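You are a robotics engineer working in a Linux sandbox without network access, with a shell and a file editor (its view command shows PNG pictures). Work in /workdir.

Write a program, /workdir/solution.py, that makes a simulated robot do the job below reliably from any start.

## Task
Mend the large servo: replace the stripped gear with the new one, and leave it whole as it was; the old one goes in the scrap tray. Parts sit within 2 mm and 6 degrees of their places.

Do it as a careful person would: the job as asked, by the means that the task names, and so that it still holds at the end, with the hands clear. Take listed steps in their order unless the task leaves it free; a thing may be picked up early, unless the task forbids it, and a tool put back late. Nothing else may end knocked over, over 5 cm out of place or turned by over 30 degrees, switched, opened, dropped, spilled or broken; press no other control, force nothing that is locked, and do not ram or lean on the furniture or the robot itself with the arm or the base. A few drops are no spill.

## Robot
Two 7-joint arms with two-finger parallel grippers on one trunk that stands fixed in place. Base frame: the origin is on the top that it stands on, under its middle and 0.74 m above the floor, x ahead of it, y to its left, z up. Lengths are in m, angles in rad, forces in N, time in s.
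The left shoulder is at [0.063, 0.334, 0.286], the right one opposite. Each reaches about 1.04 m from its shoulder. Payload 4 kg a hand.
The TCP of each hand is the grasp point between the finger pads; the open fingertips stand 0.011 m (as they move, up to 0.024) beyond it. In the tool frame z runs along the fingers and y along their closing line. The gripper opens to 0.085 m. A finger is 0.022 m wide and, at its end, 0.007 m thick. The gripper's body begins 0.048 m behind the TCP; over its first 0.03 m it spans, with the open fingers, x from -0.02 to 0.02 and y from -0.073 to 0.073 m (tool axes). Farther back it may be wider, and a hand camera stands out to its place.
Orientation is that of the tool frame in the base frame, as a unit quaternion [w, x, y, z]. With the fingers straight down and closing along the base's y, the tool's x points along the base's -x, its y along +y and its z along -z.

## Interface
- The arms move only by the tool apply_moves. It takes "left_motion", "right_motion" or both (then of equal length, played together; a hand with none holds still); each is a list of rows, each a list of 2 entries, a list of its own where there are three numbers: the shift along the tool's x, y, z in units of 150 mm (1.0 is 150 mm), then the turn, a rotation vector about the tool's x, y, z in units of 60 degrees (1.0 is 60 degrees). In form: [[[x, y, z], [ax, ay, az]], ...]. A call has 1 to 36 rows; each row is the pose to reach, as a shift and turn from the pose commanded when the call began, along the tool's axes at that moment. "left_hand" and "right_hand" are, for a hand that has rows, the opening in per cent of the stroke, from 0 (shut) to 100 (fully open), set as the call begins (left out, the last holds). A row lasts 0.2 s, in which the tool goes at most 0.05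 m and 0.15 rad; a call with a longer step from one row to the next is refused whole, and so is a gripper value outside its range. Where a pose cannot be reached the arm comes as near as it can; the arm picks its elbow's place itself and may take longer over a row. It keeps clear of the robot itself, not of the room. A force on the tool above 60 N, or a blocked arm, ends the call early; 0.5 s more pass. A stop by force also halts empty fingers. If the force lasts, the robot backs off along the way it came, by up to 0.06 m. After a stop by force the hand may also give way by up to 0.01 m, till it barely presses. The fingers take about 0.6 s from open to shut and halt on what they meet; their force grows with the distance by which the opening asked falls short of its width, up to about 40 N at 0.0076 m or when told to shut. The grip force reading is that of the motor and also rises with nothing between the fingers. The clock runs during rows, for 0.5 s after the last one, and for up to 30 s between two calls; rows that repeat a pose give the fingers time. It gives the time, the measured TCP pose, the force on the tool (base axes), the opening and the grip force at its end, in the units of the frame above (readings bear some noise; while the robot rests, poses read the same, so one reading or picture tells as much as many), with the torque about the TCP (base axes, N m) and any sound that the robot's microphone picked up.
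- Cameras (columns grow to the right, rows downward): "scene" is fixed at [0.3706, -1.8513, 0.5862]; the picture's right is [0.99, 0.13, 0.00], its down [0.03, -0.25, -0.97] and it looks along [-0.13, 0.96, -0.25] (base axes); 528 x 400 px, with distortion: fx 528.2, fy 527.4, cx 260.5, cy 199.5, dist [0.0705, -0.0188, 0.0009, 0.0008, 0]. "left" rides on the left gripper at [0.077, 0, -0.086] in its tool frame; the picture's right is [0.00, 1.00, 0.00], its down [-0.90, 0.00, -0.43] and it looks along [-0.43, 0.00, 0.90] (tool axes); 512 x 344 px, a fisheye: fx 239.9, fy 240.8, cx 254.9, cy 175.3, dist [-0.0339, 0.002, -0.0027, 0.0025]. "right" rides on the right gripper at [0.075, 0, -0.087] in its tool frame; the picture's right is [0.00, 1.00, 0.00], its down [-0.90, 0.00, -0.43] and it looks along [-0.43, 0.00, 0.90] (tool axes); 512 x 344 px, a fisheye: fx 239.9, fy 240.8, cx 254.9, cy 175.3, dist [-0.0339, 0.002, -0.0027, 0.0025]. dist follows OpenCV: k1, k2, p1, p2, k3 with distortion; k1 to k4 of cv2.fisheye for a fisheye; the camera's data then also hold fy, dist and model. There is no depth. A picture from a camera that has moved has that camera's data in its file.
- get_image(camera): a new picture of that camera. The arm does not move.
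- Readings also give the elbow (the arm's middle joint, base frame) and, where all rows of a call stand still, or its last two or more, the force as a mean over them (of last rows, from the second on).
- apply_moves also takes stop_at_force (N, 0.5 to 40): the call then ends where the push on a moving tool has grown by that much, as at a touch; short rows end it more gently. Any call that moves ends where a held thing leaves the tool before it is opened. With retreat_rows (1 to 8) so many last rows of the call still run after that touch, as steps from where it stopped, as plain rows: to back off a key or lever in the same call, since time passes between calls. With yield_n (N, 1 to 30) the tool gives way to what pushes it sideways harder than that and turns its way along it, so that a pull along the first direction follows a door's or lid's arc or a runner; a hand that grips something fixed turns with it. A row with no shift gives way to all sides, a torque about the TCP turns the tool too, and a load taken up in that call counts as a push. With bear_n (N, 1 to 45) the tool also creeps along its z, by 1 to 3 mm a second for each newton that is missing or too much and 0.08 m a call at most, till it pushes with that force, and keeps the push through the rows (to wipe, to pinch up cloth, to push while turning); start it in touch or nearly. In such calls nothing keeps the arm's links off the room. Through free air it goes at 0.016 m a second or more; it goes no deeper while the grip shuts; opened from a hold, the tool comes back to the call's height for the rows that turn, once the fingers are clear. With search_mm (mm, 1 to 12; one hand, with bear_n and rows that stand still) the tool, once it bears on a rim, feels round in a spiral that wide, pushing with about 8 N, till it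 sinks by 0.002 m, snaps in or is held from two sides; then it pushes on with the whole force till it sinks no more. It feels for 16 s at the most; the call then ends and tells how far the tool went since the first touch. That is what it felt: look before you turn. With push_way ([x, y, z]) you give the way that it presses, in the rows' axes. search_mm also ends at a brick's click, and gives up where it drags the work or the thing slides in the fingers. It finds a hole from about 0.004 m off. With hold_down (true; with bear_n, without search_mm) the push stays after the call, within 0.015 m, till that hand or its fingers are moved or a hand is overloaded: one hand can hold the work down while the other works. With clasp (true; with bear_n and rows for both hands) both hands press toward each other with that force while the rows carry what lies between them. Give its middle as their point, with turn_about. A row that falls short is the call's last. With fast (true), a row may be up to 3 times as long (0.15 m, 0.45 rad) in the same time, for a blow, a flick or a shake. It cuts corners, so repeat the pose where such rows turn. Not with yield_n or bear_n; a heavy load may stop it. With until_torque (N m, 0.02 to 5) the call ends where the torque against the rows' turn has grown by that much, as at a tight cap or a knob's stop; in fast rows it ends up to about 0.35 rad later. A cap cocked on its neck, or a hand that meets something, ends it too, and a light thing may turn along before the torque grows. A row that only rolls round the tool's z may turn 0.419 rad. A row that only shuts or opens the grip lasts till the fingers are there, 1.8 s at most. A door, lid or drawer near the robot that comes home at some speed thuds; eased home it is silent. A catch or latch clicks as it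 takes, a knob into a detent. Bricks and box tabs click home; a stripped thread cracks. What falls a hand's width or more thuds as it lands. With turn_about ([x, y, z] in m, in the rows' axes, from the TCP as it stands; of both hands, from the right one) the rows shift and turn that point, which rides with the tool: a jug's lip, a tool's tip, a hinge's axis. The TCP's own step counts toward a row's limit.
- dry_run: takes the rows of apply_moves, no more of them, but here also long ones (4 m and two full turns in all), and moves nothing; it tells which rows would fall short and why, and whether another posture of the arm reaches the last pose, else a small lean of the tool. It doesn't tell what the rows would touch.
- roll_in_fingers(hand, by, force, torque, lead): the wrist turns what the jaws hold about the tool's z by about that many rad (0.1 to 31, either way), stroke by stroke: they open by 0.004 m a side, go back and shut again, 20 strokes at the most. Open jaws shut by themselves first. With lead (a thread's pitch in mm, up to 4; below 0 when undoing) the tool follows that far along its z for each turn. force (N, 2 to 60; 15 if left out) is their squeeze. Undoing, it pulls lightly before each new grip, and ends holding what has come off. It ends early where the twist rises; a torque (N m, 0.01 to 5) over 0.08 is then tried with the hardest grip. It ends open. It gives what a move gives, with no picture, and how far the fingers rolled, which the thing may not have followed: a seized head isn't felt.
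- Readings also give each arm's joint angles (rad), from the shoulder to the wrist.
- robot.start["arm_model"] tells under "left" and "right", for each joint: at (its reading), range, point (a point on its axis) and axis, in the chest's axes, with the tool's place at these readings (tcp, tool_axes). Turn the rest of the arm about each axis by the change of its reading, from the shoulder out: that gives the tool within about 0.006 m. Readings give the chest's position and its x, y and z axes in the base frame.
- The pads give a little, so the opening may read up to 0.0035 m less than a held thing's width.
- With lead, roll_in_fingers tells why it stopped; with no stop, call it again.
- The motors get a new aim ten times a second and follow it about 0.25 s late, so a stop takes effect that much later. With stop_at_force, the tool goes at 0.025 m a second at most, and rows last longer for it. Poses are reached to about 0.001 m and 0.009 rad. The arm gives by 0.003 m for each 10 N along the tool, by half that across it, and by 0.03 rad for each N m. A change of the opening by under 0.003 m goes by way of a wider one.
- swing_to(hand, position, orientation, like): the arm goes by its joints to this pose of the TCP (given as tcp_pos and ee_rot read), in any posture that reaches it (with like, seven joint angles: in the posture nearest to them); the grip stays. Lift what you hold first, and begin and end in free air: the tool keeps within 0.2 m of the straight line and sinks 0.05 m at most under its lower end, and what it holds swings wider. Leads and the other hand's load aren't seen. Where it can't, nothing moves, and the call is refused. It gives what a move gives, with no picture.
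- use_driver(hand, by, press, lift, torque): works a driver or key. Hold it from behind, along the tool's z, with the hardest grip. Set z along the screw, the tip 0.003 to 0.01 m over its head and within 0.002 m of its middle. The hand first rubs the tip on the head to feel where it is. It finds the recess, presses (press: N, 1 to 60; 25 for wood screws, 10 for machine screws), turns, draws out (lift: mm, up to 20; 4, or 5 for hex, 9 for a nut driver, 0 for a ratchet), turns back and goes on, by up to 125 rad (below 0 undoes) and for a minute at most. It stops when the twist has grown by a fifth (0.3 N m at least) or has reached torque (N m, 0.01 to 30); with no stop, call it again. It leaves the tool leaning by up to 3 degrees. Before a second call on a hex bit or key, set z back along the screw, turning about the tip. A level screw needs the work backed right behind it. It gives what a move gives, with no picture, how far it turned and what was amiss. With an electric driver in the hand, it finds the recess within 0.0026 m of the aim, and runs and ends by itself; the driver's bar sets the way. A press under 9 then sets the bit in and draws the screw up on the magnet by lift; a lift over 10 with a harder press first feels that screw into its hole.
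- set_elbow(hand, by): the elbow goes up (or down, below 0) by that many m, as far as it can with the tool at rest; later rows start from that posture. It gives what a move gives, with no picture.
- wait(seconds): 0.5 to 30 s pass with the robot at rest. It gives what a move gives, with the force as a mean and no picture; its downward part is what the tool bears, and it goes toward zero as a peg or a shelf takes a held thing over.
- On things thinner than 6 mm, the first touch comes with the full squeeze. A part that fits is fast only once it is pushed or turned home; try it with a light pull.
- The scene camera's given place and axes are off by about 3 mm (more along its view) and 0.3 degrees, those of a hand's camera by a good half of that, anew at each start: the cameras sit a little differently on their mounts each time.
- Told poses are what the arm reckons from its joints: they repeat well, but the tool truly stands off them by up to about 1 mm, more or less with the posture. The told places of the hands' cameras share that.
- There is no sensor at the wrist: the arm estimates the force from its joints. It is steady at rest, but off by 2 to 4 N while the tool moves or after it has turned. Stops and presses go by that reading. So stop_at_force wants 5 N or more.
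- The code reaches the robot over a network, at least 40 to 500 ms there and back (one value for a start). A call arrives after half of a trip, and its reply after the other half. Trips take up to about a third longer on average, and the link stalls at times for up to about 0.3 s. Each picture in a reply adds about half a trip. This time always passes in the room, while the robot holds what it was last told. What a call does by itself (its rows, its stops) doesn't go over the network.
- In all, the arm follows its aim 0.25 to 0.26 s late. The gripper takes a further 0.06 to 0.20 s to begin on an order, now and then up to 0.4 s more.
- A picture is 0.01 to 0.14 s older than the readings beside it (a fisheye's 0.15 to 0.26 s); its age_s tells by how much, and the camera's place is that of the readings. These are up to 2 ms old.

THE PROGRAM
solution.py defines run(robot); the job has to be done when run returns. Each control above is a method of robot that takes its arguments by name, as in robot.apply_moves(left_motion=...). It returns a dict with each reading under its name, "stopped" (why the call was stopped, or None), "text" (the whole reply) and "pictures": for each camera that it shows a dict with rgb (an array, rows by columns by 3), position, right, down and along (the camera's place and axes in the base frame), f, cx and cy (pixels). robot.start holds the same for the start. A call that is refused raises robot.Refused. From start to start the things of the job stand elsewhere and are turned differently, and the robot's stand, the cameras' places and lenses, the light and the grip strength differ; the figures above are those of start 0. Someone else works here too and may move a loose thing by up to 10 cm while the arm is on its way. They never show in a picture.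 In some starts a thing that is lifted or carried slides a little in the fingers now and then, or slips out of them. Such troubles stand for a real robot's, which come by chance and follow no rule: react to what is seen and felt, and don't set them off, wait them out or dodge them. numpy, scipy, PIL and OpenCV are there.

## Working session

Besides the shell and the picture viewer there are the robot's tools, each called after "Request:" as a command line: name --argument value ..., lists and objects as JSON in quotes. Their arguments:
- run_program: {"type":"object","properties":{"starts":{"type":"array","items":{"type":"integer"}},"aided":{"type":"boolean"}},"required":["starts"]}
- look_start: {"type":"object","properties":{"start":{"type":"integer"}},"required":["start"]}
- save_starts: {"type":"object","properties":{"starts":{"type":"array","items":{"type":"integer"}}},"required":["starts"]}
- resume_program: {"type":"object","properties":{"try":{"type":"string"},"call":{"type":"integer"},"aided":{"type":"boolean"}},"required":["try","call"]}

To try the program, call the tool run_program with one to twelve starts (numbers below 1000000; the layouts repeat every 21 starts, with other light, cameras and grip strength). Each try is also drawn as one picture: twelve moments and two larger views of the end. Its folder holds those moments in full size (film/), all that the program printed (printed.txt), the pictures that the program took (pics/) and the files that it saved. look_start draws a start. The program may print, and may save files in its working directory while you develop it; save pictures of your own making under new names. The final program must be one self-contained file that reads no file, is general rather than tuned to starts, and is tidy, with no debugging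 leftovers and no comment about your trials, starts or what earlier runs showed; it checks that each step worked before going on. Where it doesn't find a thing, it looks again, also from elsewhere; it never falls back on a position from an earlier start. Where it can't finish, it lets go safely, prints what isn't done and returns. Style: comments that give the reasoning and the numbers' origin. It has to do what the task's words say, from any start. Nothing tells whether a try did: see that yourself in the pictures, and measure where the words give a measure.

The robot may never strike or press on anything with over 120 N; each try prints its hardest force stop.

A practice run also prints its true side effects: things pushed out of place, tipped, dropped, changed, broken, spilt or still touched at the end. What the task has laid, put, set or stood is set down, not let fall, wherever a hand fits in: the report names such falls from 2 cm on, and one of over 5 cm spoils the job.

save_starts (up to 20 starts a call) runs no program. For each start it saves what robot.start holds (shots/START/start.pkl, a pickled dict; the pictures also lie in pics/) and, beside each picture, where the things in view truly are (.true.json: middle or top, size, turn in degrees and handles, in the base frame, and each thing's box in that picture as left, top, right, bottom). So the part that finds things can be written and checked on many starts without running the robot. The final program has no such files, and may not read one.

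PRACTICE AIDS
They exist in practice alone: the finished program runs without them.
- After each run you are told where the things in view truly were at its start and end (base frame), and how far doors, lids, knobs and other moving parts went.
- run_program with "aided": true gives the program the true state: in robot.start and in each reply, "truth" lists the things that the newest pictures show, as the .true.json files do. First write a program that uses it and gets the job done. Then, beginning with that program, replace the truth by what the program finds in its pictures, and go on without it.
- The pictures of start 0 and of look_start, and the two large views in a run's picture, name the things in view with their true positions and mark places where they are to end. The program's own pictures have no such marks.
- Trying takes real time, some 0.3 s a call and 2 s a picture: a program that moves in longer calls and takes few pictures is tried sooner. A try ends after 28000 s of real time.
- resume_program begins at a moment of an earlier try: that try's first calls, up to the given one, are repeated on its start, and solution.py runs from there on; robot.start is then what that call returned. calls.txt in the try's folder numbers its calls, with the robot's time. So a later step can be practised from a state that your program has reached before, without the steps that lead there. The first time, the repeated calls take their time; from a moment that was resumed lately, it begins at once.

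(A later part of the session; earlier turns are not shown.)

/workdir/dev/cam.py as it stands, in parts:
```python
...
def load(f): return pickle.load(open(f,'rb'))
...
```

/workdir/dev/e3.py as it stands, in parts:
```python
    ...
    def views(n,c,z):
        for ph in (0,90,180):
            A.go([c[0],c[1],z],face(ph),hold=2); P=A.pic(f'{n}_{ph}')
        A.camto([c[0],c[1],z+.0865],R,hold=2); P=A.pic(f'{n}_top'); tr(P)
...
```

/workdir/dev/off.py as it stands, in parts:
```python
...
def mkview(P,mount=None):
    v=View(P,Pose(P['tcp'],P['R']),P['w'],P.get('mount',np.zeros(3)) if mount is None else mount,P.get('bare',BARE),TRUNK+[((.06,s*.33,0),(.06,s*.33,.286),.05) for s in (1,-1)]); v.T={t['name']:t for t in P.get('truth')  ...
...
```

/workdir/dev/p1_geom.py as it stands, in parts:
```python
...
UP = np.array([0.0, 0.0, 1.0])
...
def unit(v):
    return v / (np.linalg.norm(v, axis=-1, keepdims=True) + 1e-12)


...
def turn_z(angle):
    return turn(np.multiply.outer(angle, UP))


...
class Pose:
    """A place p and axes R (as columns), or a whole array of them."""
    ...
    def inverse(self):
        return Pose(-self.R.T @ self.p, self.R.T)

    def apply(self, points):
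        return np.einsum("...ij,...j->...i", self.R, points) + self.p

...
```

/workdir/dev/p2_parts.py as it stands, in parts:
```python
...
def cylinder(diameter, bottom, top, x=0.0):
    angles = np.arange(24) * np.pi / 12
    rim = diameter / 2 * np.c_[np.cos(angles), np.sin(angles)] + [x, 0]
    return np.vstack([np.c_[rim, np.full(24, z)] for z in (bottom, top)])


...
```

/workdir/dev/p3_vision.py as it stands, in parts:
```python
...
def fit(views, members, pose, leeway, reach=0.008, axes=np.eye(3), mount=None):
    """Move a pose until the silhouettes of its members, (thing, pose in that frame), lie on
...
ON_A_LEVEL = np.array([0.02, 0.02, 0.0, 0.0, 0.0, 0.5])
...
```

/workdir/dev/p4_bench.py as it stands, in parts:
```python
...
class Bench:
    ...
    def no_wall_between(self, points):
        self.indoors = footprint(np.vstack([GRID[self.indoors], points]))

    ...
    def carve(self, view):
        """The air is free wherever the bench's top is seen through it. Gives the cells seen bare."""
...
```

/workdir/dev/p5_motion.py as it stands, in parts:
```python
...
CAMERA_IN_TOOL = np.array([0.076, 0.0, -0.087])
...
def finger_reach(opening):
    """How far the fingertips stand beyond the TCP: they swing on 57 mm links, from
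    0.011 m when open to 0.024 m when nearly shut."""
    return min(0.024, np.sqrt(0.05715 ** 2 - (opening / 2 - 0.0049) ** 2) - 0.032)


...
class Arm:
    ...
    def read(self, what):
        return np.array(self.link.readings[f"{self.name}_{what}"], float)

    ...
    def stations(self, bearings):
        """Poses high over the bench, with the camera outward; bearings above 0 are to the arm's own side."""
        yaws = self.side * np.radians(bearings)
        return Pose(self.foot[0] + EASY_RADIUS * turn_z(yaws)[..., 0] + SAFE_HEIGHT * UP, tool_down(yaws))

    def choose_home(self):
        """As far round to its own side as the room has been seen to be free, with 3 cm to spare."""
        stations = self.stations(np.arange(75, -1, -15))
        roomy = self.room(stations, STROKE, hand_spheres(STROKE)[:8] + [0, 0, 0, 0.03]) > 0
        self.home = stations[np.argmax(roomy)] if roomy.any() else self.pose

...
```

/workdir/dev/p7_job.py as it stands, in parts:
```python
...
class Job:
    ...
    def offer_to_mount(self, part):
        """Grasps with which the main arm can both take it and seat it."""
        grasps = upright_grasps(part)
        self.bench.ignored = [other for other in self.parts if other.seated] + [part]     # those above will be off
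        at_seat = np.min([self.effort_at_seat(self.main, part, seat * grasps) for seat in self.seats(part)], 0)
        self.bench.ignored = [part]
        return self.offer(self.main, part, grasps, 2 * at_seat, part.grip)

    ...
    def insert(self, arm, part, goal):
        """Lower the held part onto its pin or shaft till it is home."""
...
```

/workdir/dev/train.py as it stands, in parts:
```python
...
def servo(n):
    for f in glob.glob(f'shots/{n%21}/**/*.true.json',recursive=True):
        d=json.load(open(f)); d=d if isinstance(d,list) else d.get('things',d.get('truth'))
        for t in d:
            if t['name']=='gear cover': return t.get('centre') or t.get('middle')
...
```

```bash
cd /workdir && sed -n 1503,1523p solution.py; sed -n 1583,1777p solution.py; cat dev/off.py; cat dev/ed.py; cat dev/mk.sh; cat dev/x_debug.py; ls runs | tr '\n' ' '
```

```text
    def take(self, part, arms):
        """Have the part in hand, if it can well be done by the first of these arms. Gives the arm."""
        for arm in arms:
            if arm.part is part:
                return arm
        self.locate(part)
        offers = [offer for arm in arms for offer in self.offers_to_move(arm, part)]
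        costs = [(offer.efforts + offer.arm.dislike(offer.hovers)).min() + 8 * arms.index(offer.arm)
                 for offer in offers]
        if not np.isfinite(min(costs)):
            part.lose()                  # new views may show more room round it
            raise Trouble(f"neither hand can get at the {part.name}")
        best = offers[np.argmin(costs)]
        self.pick(part, best)
        return best.arm

    # ---- putting

    def parking_spots(self, part, arms):
        """Places with room for the part and the fingers that were just seen bare and that these arms reach."""
        free = self.bench.headroom(GRID[:, :, None] + 0.008 * UP, np.zeros(1))[..., 0] > 0
    def insert(self, arm, part, goal):
        """Lower the held part onto its pin or shaft till it is home."""
        def height():
            return arm.measured.p[2] - goal.p[2]

        def home(within):
            return self.link.snaps > snaps if part.snaps else height() < within

        snaps = self.link.snaps
        arm.feel(LIFT - part.engages - 0.005, force=10, step=0.005)
        for _ in range(4):
            # The arm stops up to 1 mm off its aim, and reads that well.
            arm.slide(arm.pose.shifted((goal.p - arm.measured.p) * [1, 1, 0]))
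            arm.feel(height() + 0.007)
            if home(0.0015):
                return
            arm.search()
            # Anywhere but on its pin a gear stands 12 mm or more too high. Less than that
            # under the search's push means that it has slid down in the fingers.
            if home(0.007):
                return
            # The cover catches three times (on the shaft's tip, its shoulder and the deck's edge),
            # and feeling round drags it aside, so each time it starts from the middle again.
            arm.slide(goal.raised(height() + 0.003), 0.002)
        raise Trouble(f"the {part.name} doesn't go home")

    def press(self, part, spot):
        """Push on this spot of a seated part with shut fingers. 6 N snaps it home, if it isn't yet."""
        # The closing line lies across the servo, so that the fingers' backs keep off the wheel.
        yaws, leans = combinations(np.add.outer(all_round(2), (0, 0.26, -0.26, 0.52, -0.52)).ravel(),
                                   np.arange(-2, 3) * 0.175)
        tools = part.pose * pinch(np.array(spot), yaws, leans)
        for arm in self.arms:
            if arm.travel_to_best(tools.raised(LIFT), arm.effort(tools, 0.0, tips_fit=True), 0.0) is not None:
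                if not arm.feel(LIFT - 0.008, force=10, step=0.005):
                    arm.feel(0.016, force=10)
                arm.back_off()
                return

    # ---- the steps; each gives True once it is done, and is called again till then

    def find_servo(self):
        if self.servo.pose is None:
            self.scout.survey()
            self.scout.find_servo(self.servo, self.cover, self.wheel)
        efforts = [sum(self.effort_at_seat(arm, part, self.seat(part) * upright_grasps(part)).min()
                       for part in self.parts[:4]) for arm in self.arms]
        if not np.isfinite(min(efforts)):
            self.servo.lose()
            raise Trouble("neither arm can work on the servo")
        # Changing the arm costs new pictures, so the other one has to be clearly better.
        if efforts[1] + 2 < efforts[0]:
            self.arms.reverse()
        for part in self.parts[:4]:
            part.pose = self.seat(part)
        return True

    def measure_servo(self):
        self.scout.calibrate(self.main, self.servo, self.cover, self.wheel)
        for part in self.parts[:4]:
            part.pose = self.seat(part)
        return True

    def find_loose_things(self):
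        views = self.scout.views
        if self.tray.pose is None:
            self.scout.find_tray(self.tray, self.servo.pose.p, views)
        self.scout.find_part(self.new, self.servo.pose.p, views)
        return True

    def lay_ready(self, part):
        """Have the part stand on the bench, where the main arm can take it to its seat."""
        if not self.holding:
            self.locate(part)
            standing = part.pose.tilt < 0.01 and abs(part.pose.p[2]) < 0.001
            if standing and np.isfinite(self.offer_to_mount(part).efforts).any():
                return True
        self.park(self.take(part, self.arms), self.main)
        return False

    def scrap(self, part):
        if self.tray.pose is None:
            self.scout.find_tray(self.tray, self.tray.last_pose.p)
        if part.pose is None and not self.holding:
            self.over_tray |= apart(part.last_pose, self.tray.pose) < 0.08
            if self.over_tray and self.scout.sees_gear_in(self.tray):
                return True
        # Its floor measures 92 by 72 mm; the open fingers need 25 mm on either side.
        offsets = np.array(list(itertools.product((0, -0.02, 0.02), (0, -0.01, 0.01), [TRAY_FLOOR])))
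        grasps = self.tray.pose.raised(TRAY_FLOOR) * upright_grasps(part)
        arms = sorted(self.arms, key=lambda arm: np.isinf(arm.effort(grasps, 0.03, tips_fit=True)).all())
        arm = self.take(part, arms)
        if not self.lay_down(arm, self.tray.pose.apply(offsets), 100 * np.hypot(*offsets[:, :2].T), self.tray):
            self.park(arm, arm.other)
        return False

    def mount(self, part):
        # After a failed attempt the part is still in hand. It is then set down and taken anew,
        # which also puts it straight if it had slid in the fingers.
        if not self.lay_ready(part):
            return False
        arm = self.main
        self.pick(part, self.offer_to_mount(part))
        tools = self.seats(part) * arm.held.inverse()
        index = arm.travel_to_best(tools.raised(LIFT), self.effort_at_seat(arm, part, tools))
        if index is None:
            raise Trouble("there is no clear way to the servo")
        self.insert(arm, part, tools[index])
        part.pose, part.seated = self.seat(part), True
        self.let_go(arm)
        return True

    def make_fast(self):
        """The push on the wheel can spring the cover. All is fast once each pop has had its snap."""
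        for part, spot in ((self.cover, (-0.02, 0, 0.0235)), (self.wheel, (0, 0, 0.0155))):
            self.press(part, spot)
            if self.link.snaps >= self.link.pops:
                return True
        raise Trouble("the cover or the wheel was heard to come loose")

    def look_over(self):
        """The servo has to look as it did before it was opened."""
        views = self.scout.look_round(self.cover.place, 1)
        for part in (self.cover, self.wheel):
            if not views or agreement(views, part, self.seat(part)) < 0.45:
                raise Trouble(f"the {part.name} isn't seen in its place")
        return True

    def clear_away(self):
        """Set down whatever is still held, and take the hands away."""
        for arm in self.arms:
            if arm.part is not None and not self.lay_down(arm, *self.parking_spots(arm.part, [arm])):
                arm.hover = arm.pose     # with no free place in reach, it goes down by touch where it is
                arm.feel(arm.pose.p[2])
                self.let_go(arm)
        for arm in self.arms:
            arm.go_home()
        return True

    def persist(self, step, *parts):
        last = "it doesn't come to lie as it should"
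        for arm in self.arms:
            arm.choice, arm.shunned = None, []
        for _ in range(12):
            try:
                for arm in self.arms:
                    if arm.part is None and arm.width < 0.005:     # shut, maybe on a pin
                        arm.set_fingers(CLEARANCE)
                    arm.back_off()
                if step(*parts):
                    return
            except Missing:
                raise
            except Trouble as trouble:
                print(f"Trying again: {trouble}.")
                last = trouble
                for arm in self.arms:
                    arm.shun_last_choice()
        raise Trouble(last)

    def mend(self):
        """Gives a line for each thing that isn't done."""
        # Everything is found before the servo is opened. The rest follows the leaflet.
        steps = [("finding the servo", self.find_servo),
                 ("measuring the servo's place", self.measure_servo),
                 ("finding the tray and the new gear", self.find_loose_things)]
        steps += [(f"taking off the {part.name}", self.lay_ready, part) for part in self.parts[:3]]
        scrapping = ("putting the stripped gear in the tray", self.scrap, self.stripped)
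        steps += [scrapping]
        steps += [(f"fitting the {part.name}", self.mount, part) for part in (self.new, *self.parts[2::-1])]
        # At the end the tray is looked into once more, and the old gear fetched if it isn't there.
        steps += [("pressing all home", self.make_fast), ("looking the servo over", self.look_over), scrapping]
        undone = []
        while steps and not undone:
            what, step, *parts = steps.pop(0)
            try:
                self.persist(step, *parts)
            except Trouble as trouble:
                # An old gear that is off its pin but lost is no reason to leave the servo open.
                if not (steps and step == self.scrap and isinstance(trouble, Missing)):
                    undone.append(f"{what} ({trouble})")
        undone += [what for what, *_ in steps]
        try:
            self.persist(self.clear_away)
        except Trouble as trouble:
            undone.append(f"taking the hands away ({trouble})")
        return undone


def run(robot):
    undone = Job(robot).mend()
    for line in undone:
        print(f"Not done: {line}.")
    if not undone:
        print("The servo is mended, and the stripped gear lies in the scrap tray.")
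import sys,glob,pickle,os
sys.path.insert(0,'/workdir/dev')
from cam import load,save,ticks
for f in sorted(glob.glob('/workdir/dev/p[0-9]_*.py')): exec(compile(open(f).read(),f,'exec'))
np.set_printoptions(precision=2,suppress=True,linewidth=200)
BARE=np.array([(x,y,0) for x in np.arange(.0,.33,.02) for y in np.arange(-.45,.65,.02)])
def mkview(P,mount=None):
    v=View(P,Pose(P['tcp'],P['R']),P['w'],P.get('mount',np.zeros(3)) if mount is None else mount,P.get('bare',BARE),TRUNK+[((.06,s*.33,0),(.06,s*.33,.286),.05) for s in (1,-1)]); v.T={t['name']:t for t in P.get('truth') or []}; return v
def tpose(t,th): return Pose([t['centre'][0],t['centre'][1],t['foot_top_z'][0]],turn_z(np.radians(t['yaw'])))
def crop(v,c,things=(),half=50,sc=4,img=None):
    o=np.round(v.project(np.array(c))).astype(int)-half
    im=v.picture['rgb'] if img is None else np.repeat((img*255).astype(np.uint8)[...,None],3,2)
    im=(im*(.6+.4*v.seen[...,None])+(1-v.seen[...,None])*[0,0,50]).astype(np.uint8)
    im=cv2.warpAffine(im,np.array([[sc,0,-(o[0]-.5)*sc-.5],[0,sc,-(o[1]-.5)*sc-.5]]),(int(2*half*sc),int(2*half*sc)),flags=cv2.INTER_CUBIC)
    for th,pose in things:
        for p in v.outline(th,pose)[1]: cv2.circle(im,tuple(np.round((p-o+.5)*sc-.5).astype(int).tolist()),1,(255,0,255),-1)
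    return im
import glob
def sub(n,a,b):
    f=glob.glob(f'/workdir/dev/{n}*.py')[0]; s=open(f).read(); assert s.count(a)==1,(f,s.count(a),a); open(f,'w').write(s.replace(a,b))
def between(n,a,z,b):
    f=glob.glob(f'/workdir/dev/{n}*.py')[0]; s=open(f).read(); i=s.index(a); j=s.index(z,i) if z else len(s); open(f,'w').write(s[:i]+b+s[j:])
#!/bin/bash
cd /workdir
python3 - "$@" <<'P'
import sys,glob
fs=sorted(glob.glob('dev/p[0-9]_*.py'))+sys.argv[1:]
open('solution.py','w').write('\n\n\n'.join(open(f).read().strip('\n') for f in fs)+'\n')
P
python3 -c "import ast;ast.parse(open('/workdir/solution.py').read())"
import pickle as _pk, time as _tm, traceback as _tb, sys as _sys
_run=run
def run(robot):
    np.set_printoptions(precision=1,suppress=True,linewidth=250)
    F=open('log.txt','w'); V=[]; S=dict(n=0,truth={},t=0)
    def log(*a): print(f"[{S['n']} {S['t']:.0f}s]",*a,file=F,flush=True)
    globals()['log']=log
    class R:
        Refused=robot.Refused; start=robot.start
        def __getattr__(s,k):
            def call(**kw):
                o=getattr(robot,k)(**kw); S['n']+=1; S['t']=o.get('time',S['t'])
                if k=='get_image': S['truth']={t['name']:t for t in o.get('truth') or []}; S['raw']=o.get('truth')
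                if k=='set_elbow': log('   set_elbow',o[kw['hand']+'_joint angles'],o[kw['hand']+'_tcp_pos'],[t[:200] for t in o['text'].split('\n') if not t.startswith(('left','right','chest','time'))])
                return o
            return call
    def mm(p): return None if p is None else f"{p.p*1000} yaw {np.degrees(p.yaw):.1f} tilt {np.degrees(p.tilt):.1f}"
    def tru(n):
        t=S['truth'].get(n); return t and f"TRUE {t['centre']} z {t['foot_top_z']} yaw {t['yaw']} tilt {t['tilt']}"
    def hook(c,name,after=None,before=None):
        f=getattr(c,name)
        def g(s,*a,**k):
            if before: before(s,*a,**k)
            r=f(s,*a,**k)
            if after: after(r,s,*a,**k)
            return r
        setattr(c,name,g)
    def play(r,s,poses,opening=None,**o):
        fr=_sys._getframe(2); names=[]
        while fr and len(names)<3:
            if fr.f_code.co_name not in('g','_follow','travel_to_best'): names.append(fr.f_code.co_name)
            fr=fr.f_back
        e=np.linalg.norm(s.solve(s.measured[None])[1][0]-s.read('elbow'))
        ex=[t[:70] for t in s.link.readings['text'].split('\n') if t.startswith(('heard','the ','stopped'))]
        log('   ',s.name[0],'<'.join(names),len(poses),mm(s.measured),'err',(s.measured.p-s.pose.p)*1000,'F',s.read('wrist_force'),f'w {s.width*1000:.1f} elb {e*1000:.0f}','q',' '.join('%.2f'%q for q in s.read('joint angles')[[1,2,4,5,6]]),*ex)
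    hook(Arm,'_play',play)
    hook(Trouble,'__init__',before=lambda s,*a: log('TROUBLE',*a, '|', [t[:200] for t in J[0].link.readings['text'].split('\n') if not t.startswith(('left','right','chest','time'))]))
    J=[]; hook(Job,'__init__',lambda r,s,*a: J.append(s))
    def look(v,s,arm):
        P=dict(v.picture); P.update(tcp=v.tool.p,R=v.tool.R,w=arm.width,arm=arm.name,truth=S.get('raw'),mount=arm.mount,call=S['n'],part=arm.part and arm.part.name,held=arm.part and (arm.held.p,arm.held.R),
            poses={t.name:(t.pose.p,t.pose.R) for t in s.bench.things if t.pose is not None}); V.append(P)
        log('  look',len(V)-1,arm.name,*( ['holding',mm(arm.measured*arm.held),tru(arm.part.name)] if arm.part else []))
    hook(Scout,'look',look)
    BF=globals().setdefault('_BF',best_fit); cnt=[0]
    def bf(v,t,*a,**k):
        r=BF(v,t,*a,**k); cnt[0]=cnt[0]+1 if len(a)>3 else 0
        if len(a)<3 or cnt[0]==3: log('  best_fit',t.name,mm(r),f'match {agreement(v,t,r):.2f}',tru(t.name))
        return r
    globals()['best_fit']=bf
    hook(Scout,'confirm',lambda r,s,v,t,*a,**k: log('  confirm',t.name,r,mm(t.pose),'match %.2f sight %.2f'%s.unhidden(s.views[-1:],t,(t.pose or t.last_pose).apply(t.middle)[2])[0].agreement(t,t.pose or t.last_pose),tru(t.name)))
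    hook(Scout,'sees_gear_in',lambda r,s,t: log('  in_tray',r,tru('stripped gear')))
    RW=globals().setdefault('_RW',roundabout_way)
    def rw(a,b,c):
        t=_tm.process_time(); r=RW(a,b,c); log('  roundabout',r and len(r),f'{_tm.process_time()-t:.1f}s',a*100,b*100); return r
    globals()['roundabout_way']=rw
    hook(Arm,'refuses',lambda r,s,p: r and log('  refuses',mm(p),s.link.readings['text'][24:130]))
    hook(Scout,'find_servo',lambda r,s,t,*a: log('servo',mm(t.pose),tru('gear cover')))
    hook(Scout,'calibrate',lambda r,s,arm,t,*a: log('calibrated',arm.name,arm.mount*1000,mm(t.pose),tru('gear cover')))
    hook(Scout,'find_part',lambda r,s,t,*a,**k: log('found',t.name,mm(t.pose),tru(t.name)))
    hook(Job,'persist',before=lambda s,f,*p: log('STEP',f.__name__,*[q.name for q in p],f'cpu {_tm.process_time():.0f}'))
    hook(Job,'look_over',lambda r,s: log('  look_over',['%.2f'%agreement(s.scout.views[-1:],p,s.seat(p)) for p in s.parts[:2]],'pops',s.link.pops,'snaps',s.link.snaps,[(t['name'],t['centre'],t['foot_top_z'],t['tilt']) for t in S['raw'] or [] if t['name'] in [p.name for p in s.parts]]))
    hook(Job,'insert',before=lambda s,a,p,g,*r: (s.scout.look(a),log('  insert',p.name,mm(g))))
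    try: globals().get('_test',_run)(R())
    except BaseException: log(_tb.format_exc()); print(_tb.format_exc()[-600:])
    finally:
        log('END',f'cpu {_tm.process_time():.0f}'); _pk.dump(V,open('views.pkl','wb'))
003_start14 004_start14 005_start14 006_start14 007_start105 007_start106 008_start105 008_start106 008_start107 008_start108 008_start112 008_start116 008_start117 008_start120 009_start14 010_start106 010_start108 010_start109 010_start110 011_start106 011_start107 011_start109 011_start111 012_start111 013_start111 014_start126 014_start129 014_start137 014_start138 015_start126 015_start132 015_start137 015_start141 016_start131 016_start133 016_start134 016_start135 017_start134 018_start126 018_start131 018_start136 018_start139 018_start140 018_start142 018_start143 018_start144 018_start145 018_start146 019_start148 019_start149 019_start151 019_start153 019_start155 019_start157 019_start161 019_start166 020_start168 020_start170 020_start173 020_start176 020_start178 020_start180 020_start184 020_start187 021_start176 022_start1008 022_start1009 022_start1010 022_start1011 022_start1012 022_start1013 022_start1014 022_start1015 022_start1016 022_start1019 022_start1020 022_start1025 023_start1017 023_start1018 023_start1021 023_start1022 023_start1023 023_start1024 023_start1026 023_start1027 023_start1028 024_start1042 024_start1063 024_start1084 024_start1105 
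```

```bash
cd /workdir && cat runs/018_start139/printed.txt | head; grep -n "STEP\|TROUBLE\|look \|found" runs/018_start139/log.txt | cut -c1-170 | head -60; python3 - <<'E'
import json,glob
for f in glob.glob('shots/13/**/*.true.json',recursive=True):
    d=json.load(open(f)); d=d if isinstance(d,list) else d.get('things',d.get('truth'))
    for t in d:
        if t['name'] in('gear holder','new gear'): print(f,t)
import sys; sys.path.insert(0,'dev')
from cam import load
V=load('runs/018_start139/views.pkl')
for i,P in enumerate(V):
    for t in P['truth'] or []:
        if t['name']=='gear holder': print(i,t['centre'],t['yaw'],t.get('size'),t['foot_top_z'])
E
cat dev/fake.py
```

```text
Trying again: the fingers met something on their way to the new gear.
The servo is mended, and the stripped gear lies in the scrap tray.
1:[0 0s] STEP find_servo cpu 1
4:[3 12s]   look 0 left
5:[4 12s]   look 1 right
7:[6 15s]   look 2 left
10:[9 24s]   look 3 right
13:[12 29s]   look 4 right
15:[14 32s]   look 5 right
17:[14 32s] STEP measure_servo cpu 3
19:[16 35s]   look 6 right
22:[19 43s]   look 7 right
24:[19 43s] STEP find_loose_things cpu 3
26:[21 45s]   look 8 right
28:[23 50s]   look 9 right
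31:[25 54s]   look 10 right
33:[27 58s]   look 11 right
36:[30 63s]   look 12 right
38:[30 63s] found new gear [ 44.3 107.1  -0. ] yaw 0.0 tilt 0.0 TRUE [0.045, 0.107, 0.008] z [0.0, 0.016] yaw 153.0 tilt 0
39:[30 63s] STEP lay_ready drive wheel cpu 6
41:[32 66s]   look 13 right
52:[42 86s] STEP lay_ready gear cover cpu 6
54:[44 89s]   look 14 right
65:[54 109s] STEP lay_ready output gear cpu 7
67:[56 111s]   look 15 right
77:[65 128s] STEP scrap stripped gear cpu 7
79:[67 130s]   look 16 right
85:[73 140s]   look 17 right holding [ 166.3 -166.    55.9] yaw -121.0 tilt 11.4 TRUE [0.167, -0.166, 0.064] z [0.053, 0.074] yaw -120.0 tilt 11
91:[77 148s] STEP mount new gear cpu 7
93:[79 152s]   look 18 right
98:[82 156s] TROUBLE the fingers met something on their way to the new gear | []
101:[85 159s]   look 19 right
104:[88 165s]   look 20 right
106:[90 171s]   look 21 right
109:[93 176s]   look 22 right
111:[93 176s] found new gear [ 43.8 107.7   0. ] yaw 0.1 tilt 0.0 TRUE [0.045, 0.107, 0.008] z [0.0, 0.016] yaw 153.0 tilt 0
114:[96 181s]   look 23 right
121:[102 192s]   look 24 right holding [175.9  33.7 101.7] yaw 119.3 tilt 0.2 TRUE [0.177, 0.035, 0.109] z [0.102, 0.117] yaw -91.0 tilt 1
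129:[108 205s] STEP mount output gear cpu 11
131:[110 207s]   look 25 right
138:[116 216s]   look 26 right holding [175.4  14.9 101.7] yaw -90.7 tilt 0.1 TRUE [0.177, 0.015, 0.119] z [0.102, 0.136] yaw -90.0 tilt 1
146:[122 229s] STEP mount gear cover cpu 11
148:[124 231s]   look 27 right
155:[130 241s]   look 28 right holding [176.   31.3  99.2] yaw -90.6 tilt 0.0 TRUE [0.177, 0.032, 0.112] z [0.099, 0.125] yaw -91.0 tilt 0
167:[140 263s] STEP mount drive wheel cpu 12
169:[142 266s]   look 29 right
176:[148 275s]   look 30 right holding [175.7  14.5 128. ] yaw -90.7 tilt 0.1 TRUE [0.176, 0.015, 0.136] z [0.128, 0.143] yaw -90.0 tilt 0
184:[154 287s] STEP make_fast cpu 12
189:[158 295s] STEP g cpu 12
192:[161 297s]   look 31 right
194:[161 297s] STEP clear_away cpu 12
shots/13/pics/000_scene.true.json {'name': 'new gear', 'centre': [0.045, 0.107, 0.008], 'size': [0.025, 0.023, 0.016], 'yaw': 153.0, 'tilt': 0, 'foot_top_z': [0.0, 0.016], 'box': [221, 252, 230, 262]}
shots/13/pics/000_right.true.json {'name': 'new gear', 'centre': [0.045, 0.107, 0.008], 'size': [0.025, 0.023, 0.016], 'yaw': 153.0, 'tilt': 0, 'foot_top_z': [0.0, 0.016], 'box': [389, -63, 402, -55]}
shots/13/pics/000_left.true.json {'name': 'new gear', 'centre': [0.045, 0.107, 0.008], 'size': [0.025, 0.023, 0.016], 'yaw': 153.0, 'tilt': 0, 'foot_top_z': [0.0, 0.016], 'box': [204, -86, 223, -75]}
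2 [0.035, 0.175, 0.011] -121.0 [0.13, 0.06, 0.021] [0.0, 0.021]
3 [0.035, 0.175, 0.011] -121.0 [0.13, 0.06, 0.021] [0.0, 0.021]
4 [0.035, 0.175, 0.011] -121.0 [0.13, 0.06, 0.021] [0.0, 0.021]
5 [0.035, 0.175, 0.011] -121.0 [0.13, 0.06, 0.021] [0.0, 0.021]
6 [0.035, 0.175, 0.011] -121.0 [0.13, 0.06, 0.021] [0.0, 0.021]
7 [0.035, 0.175, 0.011] -121.0 [0.13, 0.06, 0.021] [0.0, 0.021]
8 [0.035, 0.175, 0.011] -121.0 [0.13, 0.06, 0.021] [0.0, 0.021]
9 [0.035, 0.175, 0.011] -121.0 [0.13, 0.06, 0.021] [0.0, 0.021]
10 [0.035, 0.175, 0.011] -121.0 [0.13, 0.06, 0.021] [0.0, 0.021]
11 [0.035, 0.175, 0.011] -121.0 [0.13, 0.06, 0.021] [0.0, 0.021]
12 [0.035, 0.175, 0.011] -121.0 [0.13, 0.06, 0.021] [0.0, 0.021]
13 [0.035, 0.175, 0.011] -121.0 [0.13, 0.06, 0.021] [0.0, 0.021]
14 [0.035, 0.175, 0.011] -121.0 [0.13, 0.06, 0.021] [0.0, 0.021]
15 [0.035, 0.175, 0.011] -121.0 [0.13, 0.06, 0.021] [0.0, 0.021]
16 [0.035, 0.175, 0.011] -121.0 [0.13, 0.06, 0.021] [0.0, 0.021]
17 [0.035, 0.175, 0.011] -121.0 [0.13, 0.06, 0.021] [0.0, 0.021]
18 [0.035, 0.175, 0.011] -121.0 [0.13, 0.06, 0.021] [0.0, 0.021]
19 [0.035, 0.175, 0.011] -121.0 [0.13, 0.06, 0.021] [0.0, 0.021]
20 [0.035, 0.175, 0.011] -121.0 [0.13, 0.06, 0.021] [0.0, 0.021]
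21 [0.035, 0.175, 0.011] -121.0 [0.13, 0.06, 0.021] [0.0, 0.021]
22 [0.035, 0.175, 0.011] -121.0 [0.13, 0.06, 0.021] [0.0, 0.021]
23 [0.035, 0.175, 0.011] -121.0 [0.13, 0.06, 0.021] [0.0, 0.021]
24 [0.039, 0.184, 0.011] -118.0 [0.13, 0.06, 0.021] [0.0, 0.021]
25 [0.039, 0.184, 0.011] -118.0 [0.13, 0.06, 0.021] [0.0, 0.021]
26 [0.039, 0.184, 0.011] -118.0 [0.13, 0.06, 0.021] [0.0, 0.021]
27 [0.039, 0.184, 0.011] -118.0 [0.13, 0.06, 0.021] [0.0, 0.021]
28 [0.039, 0.184, 0.011] -118.0 [0.13, 0.06, 0.021] [0.0, 0.021]
29 [0.039, 0.184, 0.011] -118.0 [0.13, 0.06, 0.021] [0.0, 0.021]
30 [0.039, 0.184, 0.011] -118.0 [0.13, 0.06, 0.021] [0.0, 0.021]
31 [0.039, 0.184, 0.011] -118.0 [0.13, 0.06, 0.021] [0.0, 0.021]
"""Offline stand-in robot: python3 dev/fake.py [slip|move] layouts..."""
import sys,os,json,glob,pickle,time
os.environ['OMP_NUM_THREADS']='1'; os.environ['OPENBLAS_NUM_THREADS']='1'
exec(open('/workdir/dev/off.py').read()); cv2.setNumThreads(1)
exec(compile(open('/workdir/dev/x_debug.py').read(),'/workdir/dev/x_debug.py','exec'))
from cam import project,rays
def layout(n):
    T={}
    def add(L):
        for t in L:
            if t['name']=='scrap' and 'top' in t: t=dict(t,name='scrap tray',centre=t['top'],foot_top_z=[0,.024],size=[.1,.08,.024])
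            if 'centre' in t: T.setdefault((t['name'],round(t['centre'][0],2),round(t['centre'][1],2)),t)
    for f in glob.glob(f'/workdir/shots/{n}/pics/*.true.json'): add(json.load(open(f))['things'])
    for f in glob.glob(f'/workdir/runs/008_start{105+n}/views.pkl'):
        for P in load(f): add(P['truth'])
    return list(T.values())
COL={'drive wheel':(200,170,30),'gear cover':(140,40,30),'output gear':(150,120,30),'stripped gear':(95,93,88),'new gear':(190,190,185),'servo':(45,70,110),'scrap tray':(140,140,140)}
class Fake:
    class Refused(Exception): pass
    def __init__(s,n,mode):
        s.rng=np.random.default_rng(n); n%=21; s.mode=mode
        s.start=load(f'/workdir/shots/{n}/start.pkl'); s.st=dict(s.start); s.t=0; L=layout(n); T={t['name']:t for t in L}
        s.A={k:Arm(Link(s),k,None) for k in('left','right')}; s.w={k:STROKE for k in s.A}; s.hold={k:None for k in s.A}; s.err={k:s.rng.normal(0,.002,3) for k in s.A}
        s.parts=make_parts(); s.servo=make_servo(); s.tray=make_tray(); c=T['gear cover']
        s.servo.pose=Pose(c['centre'][:2]+[0],turn_z(np.radians(c['yaw']))); s.tray.pose=tpose(T['scrap tray'],0)
        for p in s.parts[:4]: p.pose=s.servo.pose*p.seat
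        g=T['new gear']; d=np.array(g['centre'])-(T['gear holder']['centre'] if n==12 else s.servo.pose.p); az=np.arctan2(d[1],d[0]) if n==12 else np.pi
        R=turn_z(az)@turn_y(np.radians(g['tilt'])); s.parts[4].pose=Pose(g['centre']-R[:,2]*.008,R)
        s.other=[]
        for t in L:
            a,b,h=t['size']; P=tpose(t,0)
            if t['name'] in('leaflet','position card'): s.other.append((P.apply(np.vstack([box(a,b,0,0),box(a,0,h,h)+[0,b*.25,0]])),(170,170,170)))
            elif t['name'] not in COL: s.other.append((P.apply(box(a,b,0,.012 if 'holder' in t['name'] else h)),(150,100,60)))
        if 'leaflet' not in T: s.other.append((s.servo.pose.apply(np.vstack([box(.42,.19,0,0),box(.42,0,.265,.265)+[0,.05,0]])+[-.05,.29,0]),(170,170,170)))
        for a,b,r in TRUNK[1:]: s.other.append((np.vstack([np.array(e)+cylinder(2*r,-r,r) for e in (a,np.array(a)+(np.array(b)-a)*(.25 if b[2]>.5 else 1))]),(40,40,50)))
        s.other+=[(cylinder(.1,0,.05),(110,110,110))]+[(cylinder(.092,z,z+.04)+a.foot[0],(130,130,130)) for a in s.A.values() for z in np.arange(0,.28,.04)]
        s.ray={}; s.carries=0; s.when=s.rng.integers(0,9); s.moved=False
    def get_image(s,camera):
        P=dict(s.start['pictures'][camera]); T0=Arm(Link(s),camera,None).pose; T=s.A[camera].pose; D=T*T0.inverse()
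        if camera not in s.ray: s.ray[camera]=rays(P,np.dstack(np.meshgrid(np.arange(512),np.arange(344)))).astype(np.float32)
        P['position']=D.apply(P['position'])
        for k in('right','down','along'): P[k]=D.R@P[k]
        Q=dict(P,position=P['position']+T.R@s.err[camera]); d=s.ray[camera]@D.R.T
        X=s.servo.pose.inverse().apply(Q['position']+d*(-Q['position'][2]/np.minimum(d[...,2:],-1e-3)))
        im=np.where(((X[...,0]<.7)&(X[...,0]>-1.6)&(X[...,1]>-.243)&(X[...,1]<.47))[...,None],np.uint8([93,118,96]),np.uint8([90,70,50]))
        items=list(s.other)+[(t.pose.apply(p),COL[t.name] if t is not s.servo or i<3 else (30,30,30)) for t in(*s.parts,s.servo,s.tray) for i,p in enumerate(t.pieces[:5])]
        items=[(a,c,a[:,2].max()-(.03 if c==COL['scrap tray'] else 0)) for a,c in items]
        for t in s.parts:
            for x,z,dd,way in t._holes:
                if way*t.pose.axis@(Q['position']-t.pose.p)>0: items.append((t.pose.apply(cylinder(dd,z,z,x)),tuple(int(.3*c) for c in COL[t.name]),t.pose.apply(t.corners)[:,2].max()+1e-5))
        for pts,c,_ in sorted(items,key=lambda e:e[2]):
            if (unit(pts-Q['position'])@Q['along']).max()>.45: cv2.fillConvexPoly(im,cv2.convexHull(np.round(project(Q,pts)*16).astype(np.int32)),c,shift=4)
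        P['rgb']=im
        return dict(text='',pictures={camera:P},truth=[dict(name=t.name,centre=t.pose.p.round(3).tolist(),foot_top_z='',yaw=round(np.degrees(t.pose.yaw)),tilt=round(np.degrees(t.pose.tilt))) for t in(*s.parts,s.tray)])
    def dry_run(s,**k): return dict(text="")
    def set_elbow(s,**k): return dict(s.st,text='')
    def floor(s,p):
        q=s.tray.pose.inverse().apply(p.place); return .004 if abs(q[0])<.045 and abs(q[1])<.035 else 0
    def gap(s,p):
        seat=s.servo.pose*p.seat; off=np.linalg.norm((p.pose.p-seat.p)[:2])
        return p.pose.p[2]-seat.p[2]-(p.engages if off>.0012 and p.pose.p[2]>seat.p[2]+p.engages-.0021 else 0) if off<.01 else lowest(p,p.pose)-s.floor(p)
    def settle(s,p):
        seat=s.servo.pose*p.seat
        if np.linalg.norm(p.pose.p-seat.p)<.004: p.pose=Pose(seat.p,p.pose.R); return
        from scipy.spatial import ConvexHull
        E=ConvexHull(p.corners).equations; com=p.middle+[0,0,.001]; dist=-(E[:,:3]@com+E[:,3]); ok=[((com+e[:3]*d)@E[:,:3].T+E[:,3]).max()<1e-6 for e,d in zip(E,dist)]
        N=(E[ok,:3]@p.pose.R.T); n=N[np.argmin(N[:,2])]; p.pose=resting(p,np.r_[p.place[:2],s.floor(p)],turn(-tip_over(-n))@p.pose.R)
    def apply_moves(s,**k):
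        n='left' if 'left_motion' in k else 'right'; A=s.A[n]; P0=A.pose; stop=None; text=''; H=s.hold[n]
        if n+'_hand' in k:
            w=k[n+'_hand']/100*STROKE
            if H and w>s.w[n]: 
                if s.gap(H[0])>.019: print('!! FALL',H[0].name)
                s.settle(H[0]); H=s.hold[n]=None
            if not H and w<s.w[n]:
                for p in s.parts:
                    pts=np.vstack([c[:len(c)//2]*f+c[len(c)//2:]*(1-f) if len(c)>8 else np.array(list(itertools.product(*np.linspace(c.min(0),c.max(0),7).T))) for c in p.pieces for f in np.linspace(0,1,5)]); q=(P0.inverse()*p.pose).apply(pts)
                    q=q[(abs(q[:,0])<.011)&(q[:,2]<finger_reach(p.grip))&(q[:,2]>-.014)&(abs(q[:,1])<s.w[n]/2)]
                    if len(q) and np.ptp(q[:,1])>w: w=np.ptp(q[:,1]); H=s.hold[n]=[p,(P0.inverse()*p.pose).shifted([0,-(q[:,1].max()+q[:,1].min())/2,0]),s.carries==s.when and s.mode=='slip']
                s.carries+=bool(H)
                if H and H[0].snaps and H[0].pose.p[2]>.04: text='heard: pop'
            if not H or w>0: s.w[n]=w
        last=P0
        for r in k[n+'_motion']:
            T=P0*Pose(np.array(r[0])*.15,turn(np.array(r[1])*np.pi/3)); s.t+=.2
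            if np.linalg.norm(T.p-last.p)>.0501 or np.linalg.norm(turn_of(T.R@last.R.T))>.1501: raise s.Refused('step')
            last=A.pose=T
            sp=hand_spheres(s.w[n]); c=s.servo.pose.inverse().apply(T.apply(sp[:,:3]))
            if (c[:,0]+sp[:,3]).max()>.7 or (c[:,1]+sp[:,3]).max()>.475: print('!! WALL',n,T.p)
            if s.mode=='move' and not s.moved and s.carries>=s.when:
                for t in(*s.parts[:3],s.parts[4],s.tray):
                    if t.pose.p[2]<.02 and not(H and H[0] is t) and .08<np.linalg.norm(T.p-t.place)<.12 and np.linalg.norm(P0.p-t.place)>.12 and not s.moved and not s.floor(s.parts[3]):
                        for _ in range(200):
                            q=t.pose.p+np.r_[s.rng.uniform(-.07,.07,2),0]; obs=np.vstack([o[0] for o in s.other]+[o[0].mean(0) for o in s.other]+[o.pose.apply(o.corners) for o in(*s.parts,s.servo,s.tray) if o is not t])
                            if np.linalg.norm((obs-q)[:,:2],axis=1).min()>t.radius+.03: t.pose=resting(t,q*[1,1,0],turn_z(t.pose.yaw+s.rng.normal(0,.3))); s.moved=True; log('!! MOVED',t.name,q); break
            if H:
                p=H[0]; p.pose=T*H[1]
                if H[2] and np.linalg.norm((p.place-s.servo.pose.p)[:2])>.1 and s.gap(p)>.02:
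                    p.pose=Pose(p.pose.p,Rotation.random(random_state=s.rng).as_matrix()); s.settle(p); log('!! SLIP',p.name,p.pose.p*1000,np.degrees(p.pose.tilt)); print('slip',p.name,round(np.degrees(p.pose.tilt)),end=' '); H=s.hold[n]=None; s.w[n]=0; stop='left the tool'; break
                if 'search_mm' in k:
                    d=(s.servo.pose*p.seat).p-p.pose.p; stop='sank'
                    if np.linalg.norm(d[:2])<.004: A.pose=T.shifted(d); text='heard: snap'*p.snaps
                elif 'stop_at_force' in k and s.gap(p)<0: A.pose=T.raised(-s.gap(p)); stop="on the row's line"; text='heard: snap' if p.snaps and abs((A.pose*H[1]).p[2]-p.seat.p[2])<1e-4 else ''
                p.pose=A.pose*H[1]
                if stop: break
            elif 'stop_at_force' in k and s.w[n]<.002:
                tip=T.apply([0,0,.024]); top=max([0]+[c[:,2].max() for p in s.parts for c in map(p.pose.apply,p.pieces) if cv2.pointPolygonTest(cv2.convexHull(c[:,:2].astype(np.float32)),tuple(tip[:2].tolist()),False)>0])
                if tip[2]<top: A.pose=T.raised(top-tip[2]); stop="on the row's line"; break
        s.t+=.7; q,e,_=A.solve(A.pose[None]); s.st=dict(s.st); old=s.st[n+'_joint angles'][6]
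        s.st.update({n+'_tcp_pos':A.pose.p,n+'_ee_rot':np.roll(Rotation.from_matrix(A.pose.R).as_quat(),1),n+'_grip_width':s.w[n],n+'_joint angles':q[0],n+'_elbow':e[0],'stopped':stop,'text':text,'time':s.t})
        return s.st
def one(a):
    n,mode=a; os.makedirs(f'/tmp/fake/{n}',exist_ok=True); os.chdir(f'/tmp/fake/{n}')
    import io,contextlib; out=io.StringIO(); t=time.process_time()
    with contextlib.redirect_stdout(out):
        r=Fake(n,mode); run(r)
    ok=all(np.linalg.norm(p.pose.p-(r.servo.pose*p.seat).p)<.002 and p.pose.tilt<.1 for p in r.parts if p is not r.parts[3]) and r.floor(r.parts[3])>0 and abs(wrap(r.parts[1].pose.yaw-r.servo.pose.yaw))<.1
    return f"{n}({n%21}) {'OK' if ok else 'FAIL'} {r.t:.0f}s cpu {time.process_time()-t:.0f} pics {len(load('views.pkl'))} carries {r.carries} "+out.getvalue().replace('Trying again: ','').replace('\n',' ').replace('The servo is mended, and the stripped gear lies in the scrap tray.','Done')[:170]+('' if ok else ' || '+(out.getvalue()+'Not done').split('Not done')[1][:100].strip())
if __name__=='__main__':
    a=sys.argv[1:]; mode=a.pop(0) if not a[0].isdigit() else None
    from multiprocessing import Pool
    for r in Pool(2,maxtasksperchild=1).imap(one,[(int(n),mode) for n in a]): print(r,flush=True)
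```

```bash
cd /workdir && cat > dev/hem.py <<'E'
"""hem.py run... : the choice of the grasp on a gear that lies against the holder, from the run's own pictures"""
import json,sys
exec(open('/workdir/dev/off.py').read())
from PIL import Image
class R:
    start=load('/workdir/shots/13/start.pkl'); Refused=Exception
HOLD=Pose([.035,.175,0],turn_z(np.radians(-121)))
def views_of(run,upto):
    if os.path.exists(run+'/views.pkl'): return [mkview(P) for P in load(run+'/views.pkl')[:18]]
    out=[]
    for f in sorted(glob.glob(run+'/pics/*.png'))[3:upto]:
        P=json.load(open(f[:-3]+'json')); P={k:np.array(v) if isinstance(v,list) else v for k,v in P.items()}; P['rgb']=np.array(Image.open(f).convert('RGB'))
        A=np.array([P['right'],P['down'],P['along']]).T@unit(np.array([[0,1,0],[-.902,0,-.4314],[-.4314,0,.902]]))
        P.update(R=A,tcp=P['position']-A@CAMERA_IN_TOOL,w=.085); out.append(mkview(P,M))
    return out
def overlap(tool,opening,grip):
    pts=np.array([(x,s*y,finger_reach(opening)-b) for x in np.linspace(-.011,.011,9) for y in np.linspace(grip/2,opening/2+.007,12) for s in(1,-1) for b in(0,.003,.006)])
    q=HOLD.inverse().apply(tool.apply(pts)); return np.min([.065-abs(q[:,0]),.03-abs(q[:,1]),.012-q[:,2]],0).max()*1000
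for run in sys.argv[1:]:
    run,_,upto=run.partition(':'); M=np.zeros(3)
    J=Job(R); J.arms.reverse(); B=J.bench
    B.pillars=[0*UP]+[a.foot[0] for a in J.arms]
    for a in J.arms:
        B.no_wall_between(a.foot[0]+cylinder(.28,0,0)); B.no_wall_between(a.stations(0).p+cylinder(.24,0,0))
    V=views_of(run,int(upto or 0))
    J.servo.pose=Pose([.177,.03,0],turn_z(-np.pi/2))
    if upto:
        near=[v for v in V[:12] if np.linalg.norm(v.tool.p-J.servo.pose.p-.065*UP)<.14]
        J.servo.pose=fit(near,[(p,p.seat) for p in J.parts[:2]],J.servo.pose,ON_A_LEVEL,mount=M)
    for v in V: B.carve(v)
    for a in J.arms: a.choose_home()
    J.new.pose=Pose([.0445,.107,0]); J.scout.views=V[-12:]
    o=J.offer_to_mount(J.new); T=J.new.pose*o.grasps
    print(run,len(V),M*1000,'feasible',np.isfinite(o.efforts).sum())
    for i in np.argsort(o.efforts)[:int(os.environ.get('N',6))]:
        print('   yaw %4.0f lean %3.0f effort %.1f overlap %.1f mm'%(np.degrees(T[i].yaw),np.degrees(np.arcsin(T[i].R[2,0])),o.efforts[i],overlap(T[i],o.opening,.01)))
E
N=40 python3 dev/hem.py runs/018_start139; for n in 1042 1063 1084 1105; do ls runs/024_start$n/pics | grep png | cut -c1-5 | tr '\n' ' '; echo; done; sed -n 91,98p runs/018_start139/log.txt | cut -c1-200;  sed -n 112,119p runs/018_start139/log.txt | cut -c1-200
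```

```text
runs/018_start139 18 [0. 0. 0.] feasible 19
   yaw  120 lean   0 effort 0.0 overlap 3.4 mm
   yaw  135 lean   0 effort 0.8 overlap 0.6 mm
   yaw  150 lean   0 effort 1.3 overlap -1.8 mm
   yaw  -45 lean   0 effort 1.4 overlap 0.6 mm
   yaw  -30 lean   0 effort 1.8 overlap -1.8 mm
   yaw   90 lean   0 effort 2.0 overlap 4.0 mm
   yaw  105 lean   0 effort 2.0 overlap 4.0 mm
   yaw  -60 lean   0 effort 2.0 overlap 3.4 mm
   yaw   75 lean   0 effort 2.3 overlap 4.0 mm
   yaw  105 lean -10 effort 2.3 overlap 4.0 mm
   yaw  120 lean  10 effort 3.3 overlap 1.1 mm
   yaw  135 lean  10 effort 3.8 overlap 0.4 mm
   yaw  -45 lean -10 effort 4.1 overlap 0.4 mm
   yaw   90 lean -10 effort 4.5 overlap 4.0 mm
   yaw   75 lean  10 effort 5.8 overlap 3.0 mm
   yaw  105 lean  10 effort 5.8 overlap 1.6 mm
   yaw   90 lean  10 effort 6.0 overlap 2.1 mm
   yaw  105 lean -20 effort 6.4 overlap 2.6 mm
   yaw   60 lean  10 effort 7.7 overlap 3.5 mm
   yaw   30 lean   0 effort inf overlap 4.0 mm
   yaw   45 lean -20 effort inf overlap 4.0 mm
   yaw   30 lean  20 effort inf overlap 4.0 mm
   yaw   30 lean  10 effort inf overlap 4.0 mm
   yaw    0 lean  10 effort inf overlap 4.0 mm
   yaw   15 lean  10 effort inf overlap 4.0 mm
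   yaw   15 lean  20 effort inf overlap 4.0 mm
   yaw   30 lean -20 effort inf overlap 3.6 mm
   yaw   30 lean -10 effort inf overlap 3.4 mm
   yaw   45 lean  20 effort inf overlap 4.0 mm
   yaw    0 lean -10 effort inf overlap 1.6 mm
   yaw    0 lean   0 effort inf overlap 4.0 mm
   yaw    0 lean -20 effort inf overlap 0.4 mm
   yaw   90 lean -20 effort inf overlap 4.0 mm
   yaw   75 lean  20 effort inf overlap 3.1 mm
   yaw   75 lean -20 effort inf overlap 4.0 mm
   yaw   75 lean -10 effort inf overlap 4.0 mm
   yaw   60 lean  20 effort inf overlap 4.0 mm
   yaw   60 lean -20 effort inf overlap 4.0 mm
   yaw   60 lean -10 effort inf overlap 4.0 mm
   yaw   60 lean   0 effort inf overlap 4.0 mm
000_l 000_r 000_s 007_l 008_r 012_r 013_l 018_l 019_r 023_r 028_r 033_r 037_r 042_r 045_r 049_r 052_r 058_r 062_r 080_r 097_r 113_r 121_r 129_r 133_r 137_r 145_r 148_r 152_r 159_r 165_r 179_r 194_r 197_r 200_r 205_r 211_r 216_r 231_r 251_r 254_r 257_r 
000_l 000_r 000_s 007_l 008_r 012_r 013_l 018_l 019_r 024_r 028_r 032_r 035_r 040_r 044_r 049_r 052_r 056_r 074_r 092_r 108_r 116_r 124_r 128_r 131_r 141_r 145_r 149_r 156_r 162_r 170_r 175_r 179_r 186_r 194_r 211_r 220_r 223_r 228_r 232_r 235_r 252_r 272_r 292_r 295_r 298_r 
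000_l 000_r 000_s 007_l 008_r 012_r 013_l 018_l 019_r 023_r 029_r 032_r 036_r 041_r 044_r 048_r 057_r 061_r 079_r 096_r 111_r 119_r 127_r 131_r 134_r 150_r 160_r 163_r 170_r 178_r 181_r 196_r 216_r 235_r 238_r 242_r 
000_l 000_r 000_s 007_l 008_r 012_r 013_l 018_l 019_r 024_r 029_r 034_r 038_r 043_r 046_r 050_r 054_r 061_r 065_r 083_r 101_r 116_r 124_r 132_r 136_r 140_r 148_r 152_r 157_r 162_r 165_r 183_r 197_r 212_r 231_r 235_r 238_r 
[77 148s] STEP mount new gear cpu 7
[78 152s]     r travel<pick<mount 12 [ 43.9 106.8  81.9] yaw 104.8 tilt 179.8 err [-0.4 -0.3 -0.1] F [-1.4  0.1 -2. ] w 29.6 elb 2
[79 152s]   look 18 right
[79 152s]   confirm new gear True [ 44.3 106.1   0. ] yaw 0.0 tilt 0.0 match 0.93 sight 1.00 TRUE [0.045, 0.107, 0.008] z [0.0, 0.016] yaw 153.0 tilt 0
[80 153s]     r slide<pick<mount 2 [ 44.8 106.2  62. ] yaw 104.8 tilt 179.7 err [0.5 0.1 0. ] F [-1.9 -0.7 -2.3] w 29.6 elb 1
[81 155s]     r feel<pick<mount 6 [ 45.1 106.2  35.6] yaw 104.8 tilt 179.7 err [ 0.8  0.1 -0. ] F [ 0.1 -0.3  2.2] w 29.6 elb 0 stopped in row 6 (right hand): the force on the tool changed by as muc
[82 156s]     r set_fingers<pick<mount 3 [ 44.9 106.4  35.6] yaw 104.8 tilt 179.8 err [ 0.6  0.3 -0. ] F [ 0.  -0.3  1.9] w 29.6 elb 1
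[82 156s] TROUBLE the fingers met something on their way to the new gear | []
[94 179s]     r travel<pick<mount 5 [ 43.8 108.   81.7] yaw -44.9 tilt 179.7 err [-0.   0.3 -0.3] F [ 1.7 -1.5  1.7] w 29.9 elb 97
[95 181s]    set_elbow [1.74, 0.6, 0.194, 1.857, -0.168, 0.698, -2.234] [0.0438, 0.108, 0.0819] []
[96 181s]   look 23 right
[96 181s]   confirm new gear True [ 43.7 107.4   0. ] yaw 0.1 tilt 0.0 match 0.94 sight 1.00 TRUE [0.045, 0.107, 0.008] z [0.0, 0.016] yaw 153.0 tilt 0
[97 182s]     r slide<pick<mount 2 [ 43.9 107.2  62. ] yaw -44.9 tilt 179.9 err [ 0.2 -0.2  0. ] F [ 2.5 -0.5  1.8] w 29.9 elb 26
[98 184s]     r feel<pick<mount 6 [ 44.  108.   31.5] yaw -44.9 tilt 179.7 err [ 0.3  0.6 -0.5] F [-1.5  1.2 -0.5] w 29.9 elb 25
[99 186s]     r set_fingers<pick<mount 3 [ 43.9 108.1  31.7] yaw -44.9 tilt 179.7 err [ 0.2  0.7 -0.3] F [-1.3  0.9 -0.1] w 10.4 elb 25
[100 188s]     r slide<back_off<pick 11 [ 43.9 108.2  81.7] yaw -44.9 tilt 179.7 err [ 0.1  0.5 -0.3] F [-1.6 -0.1 -1.1] w 10.4 elb 27
```

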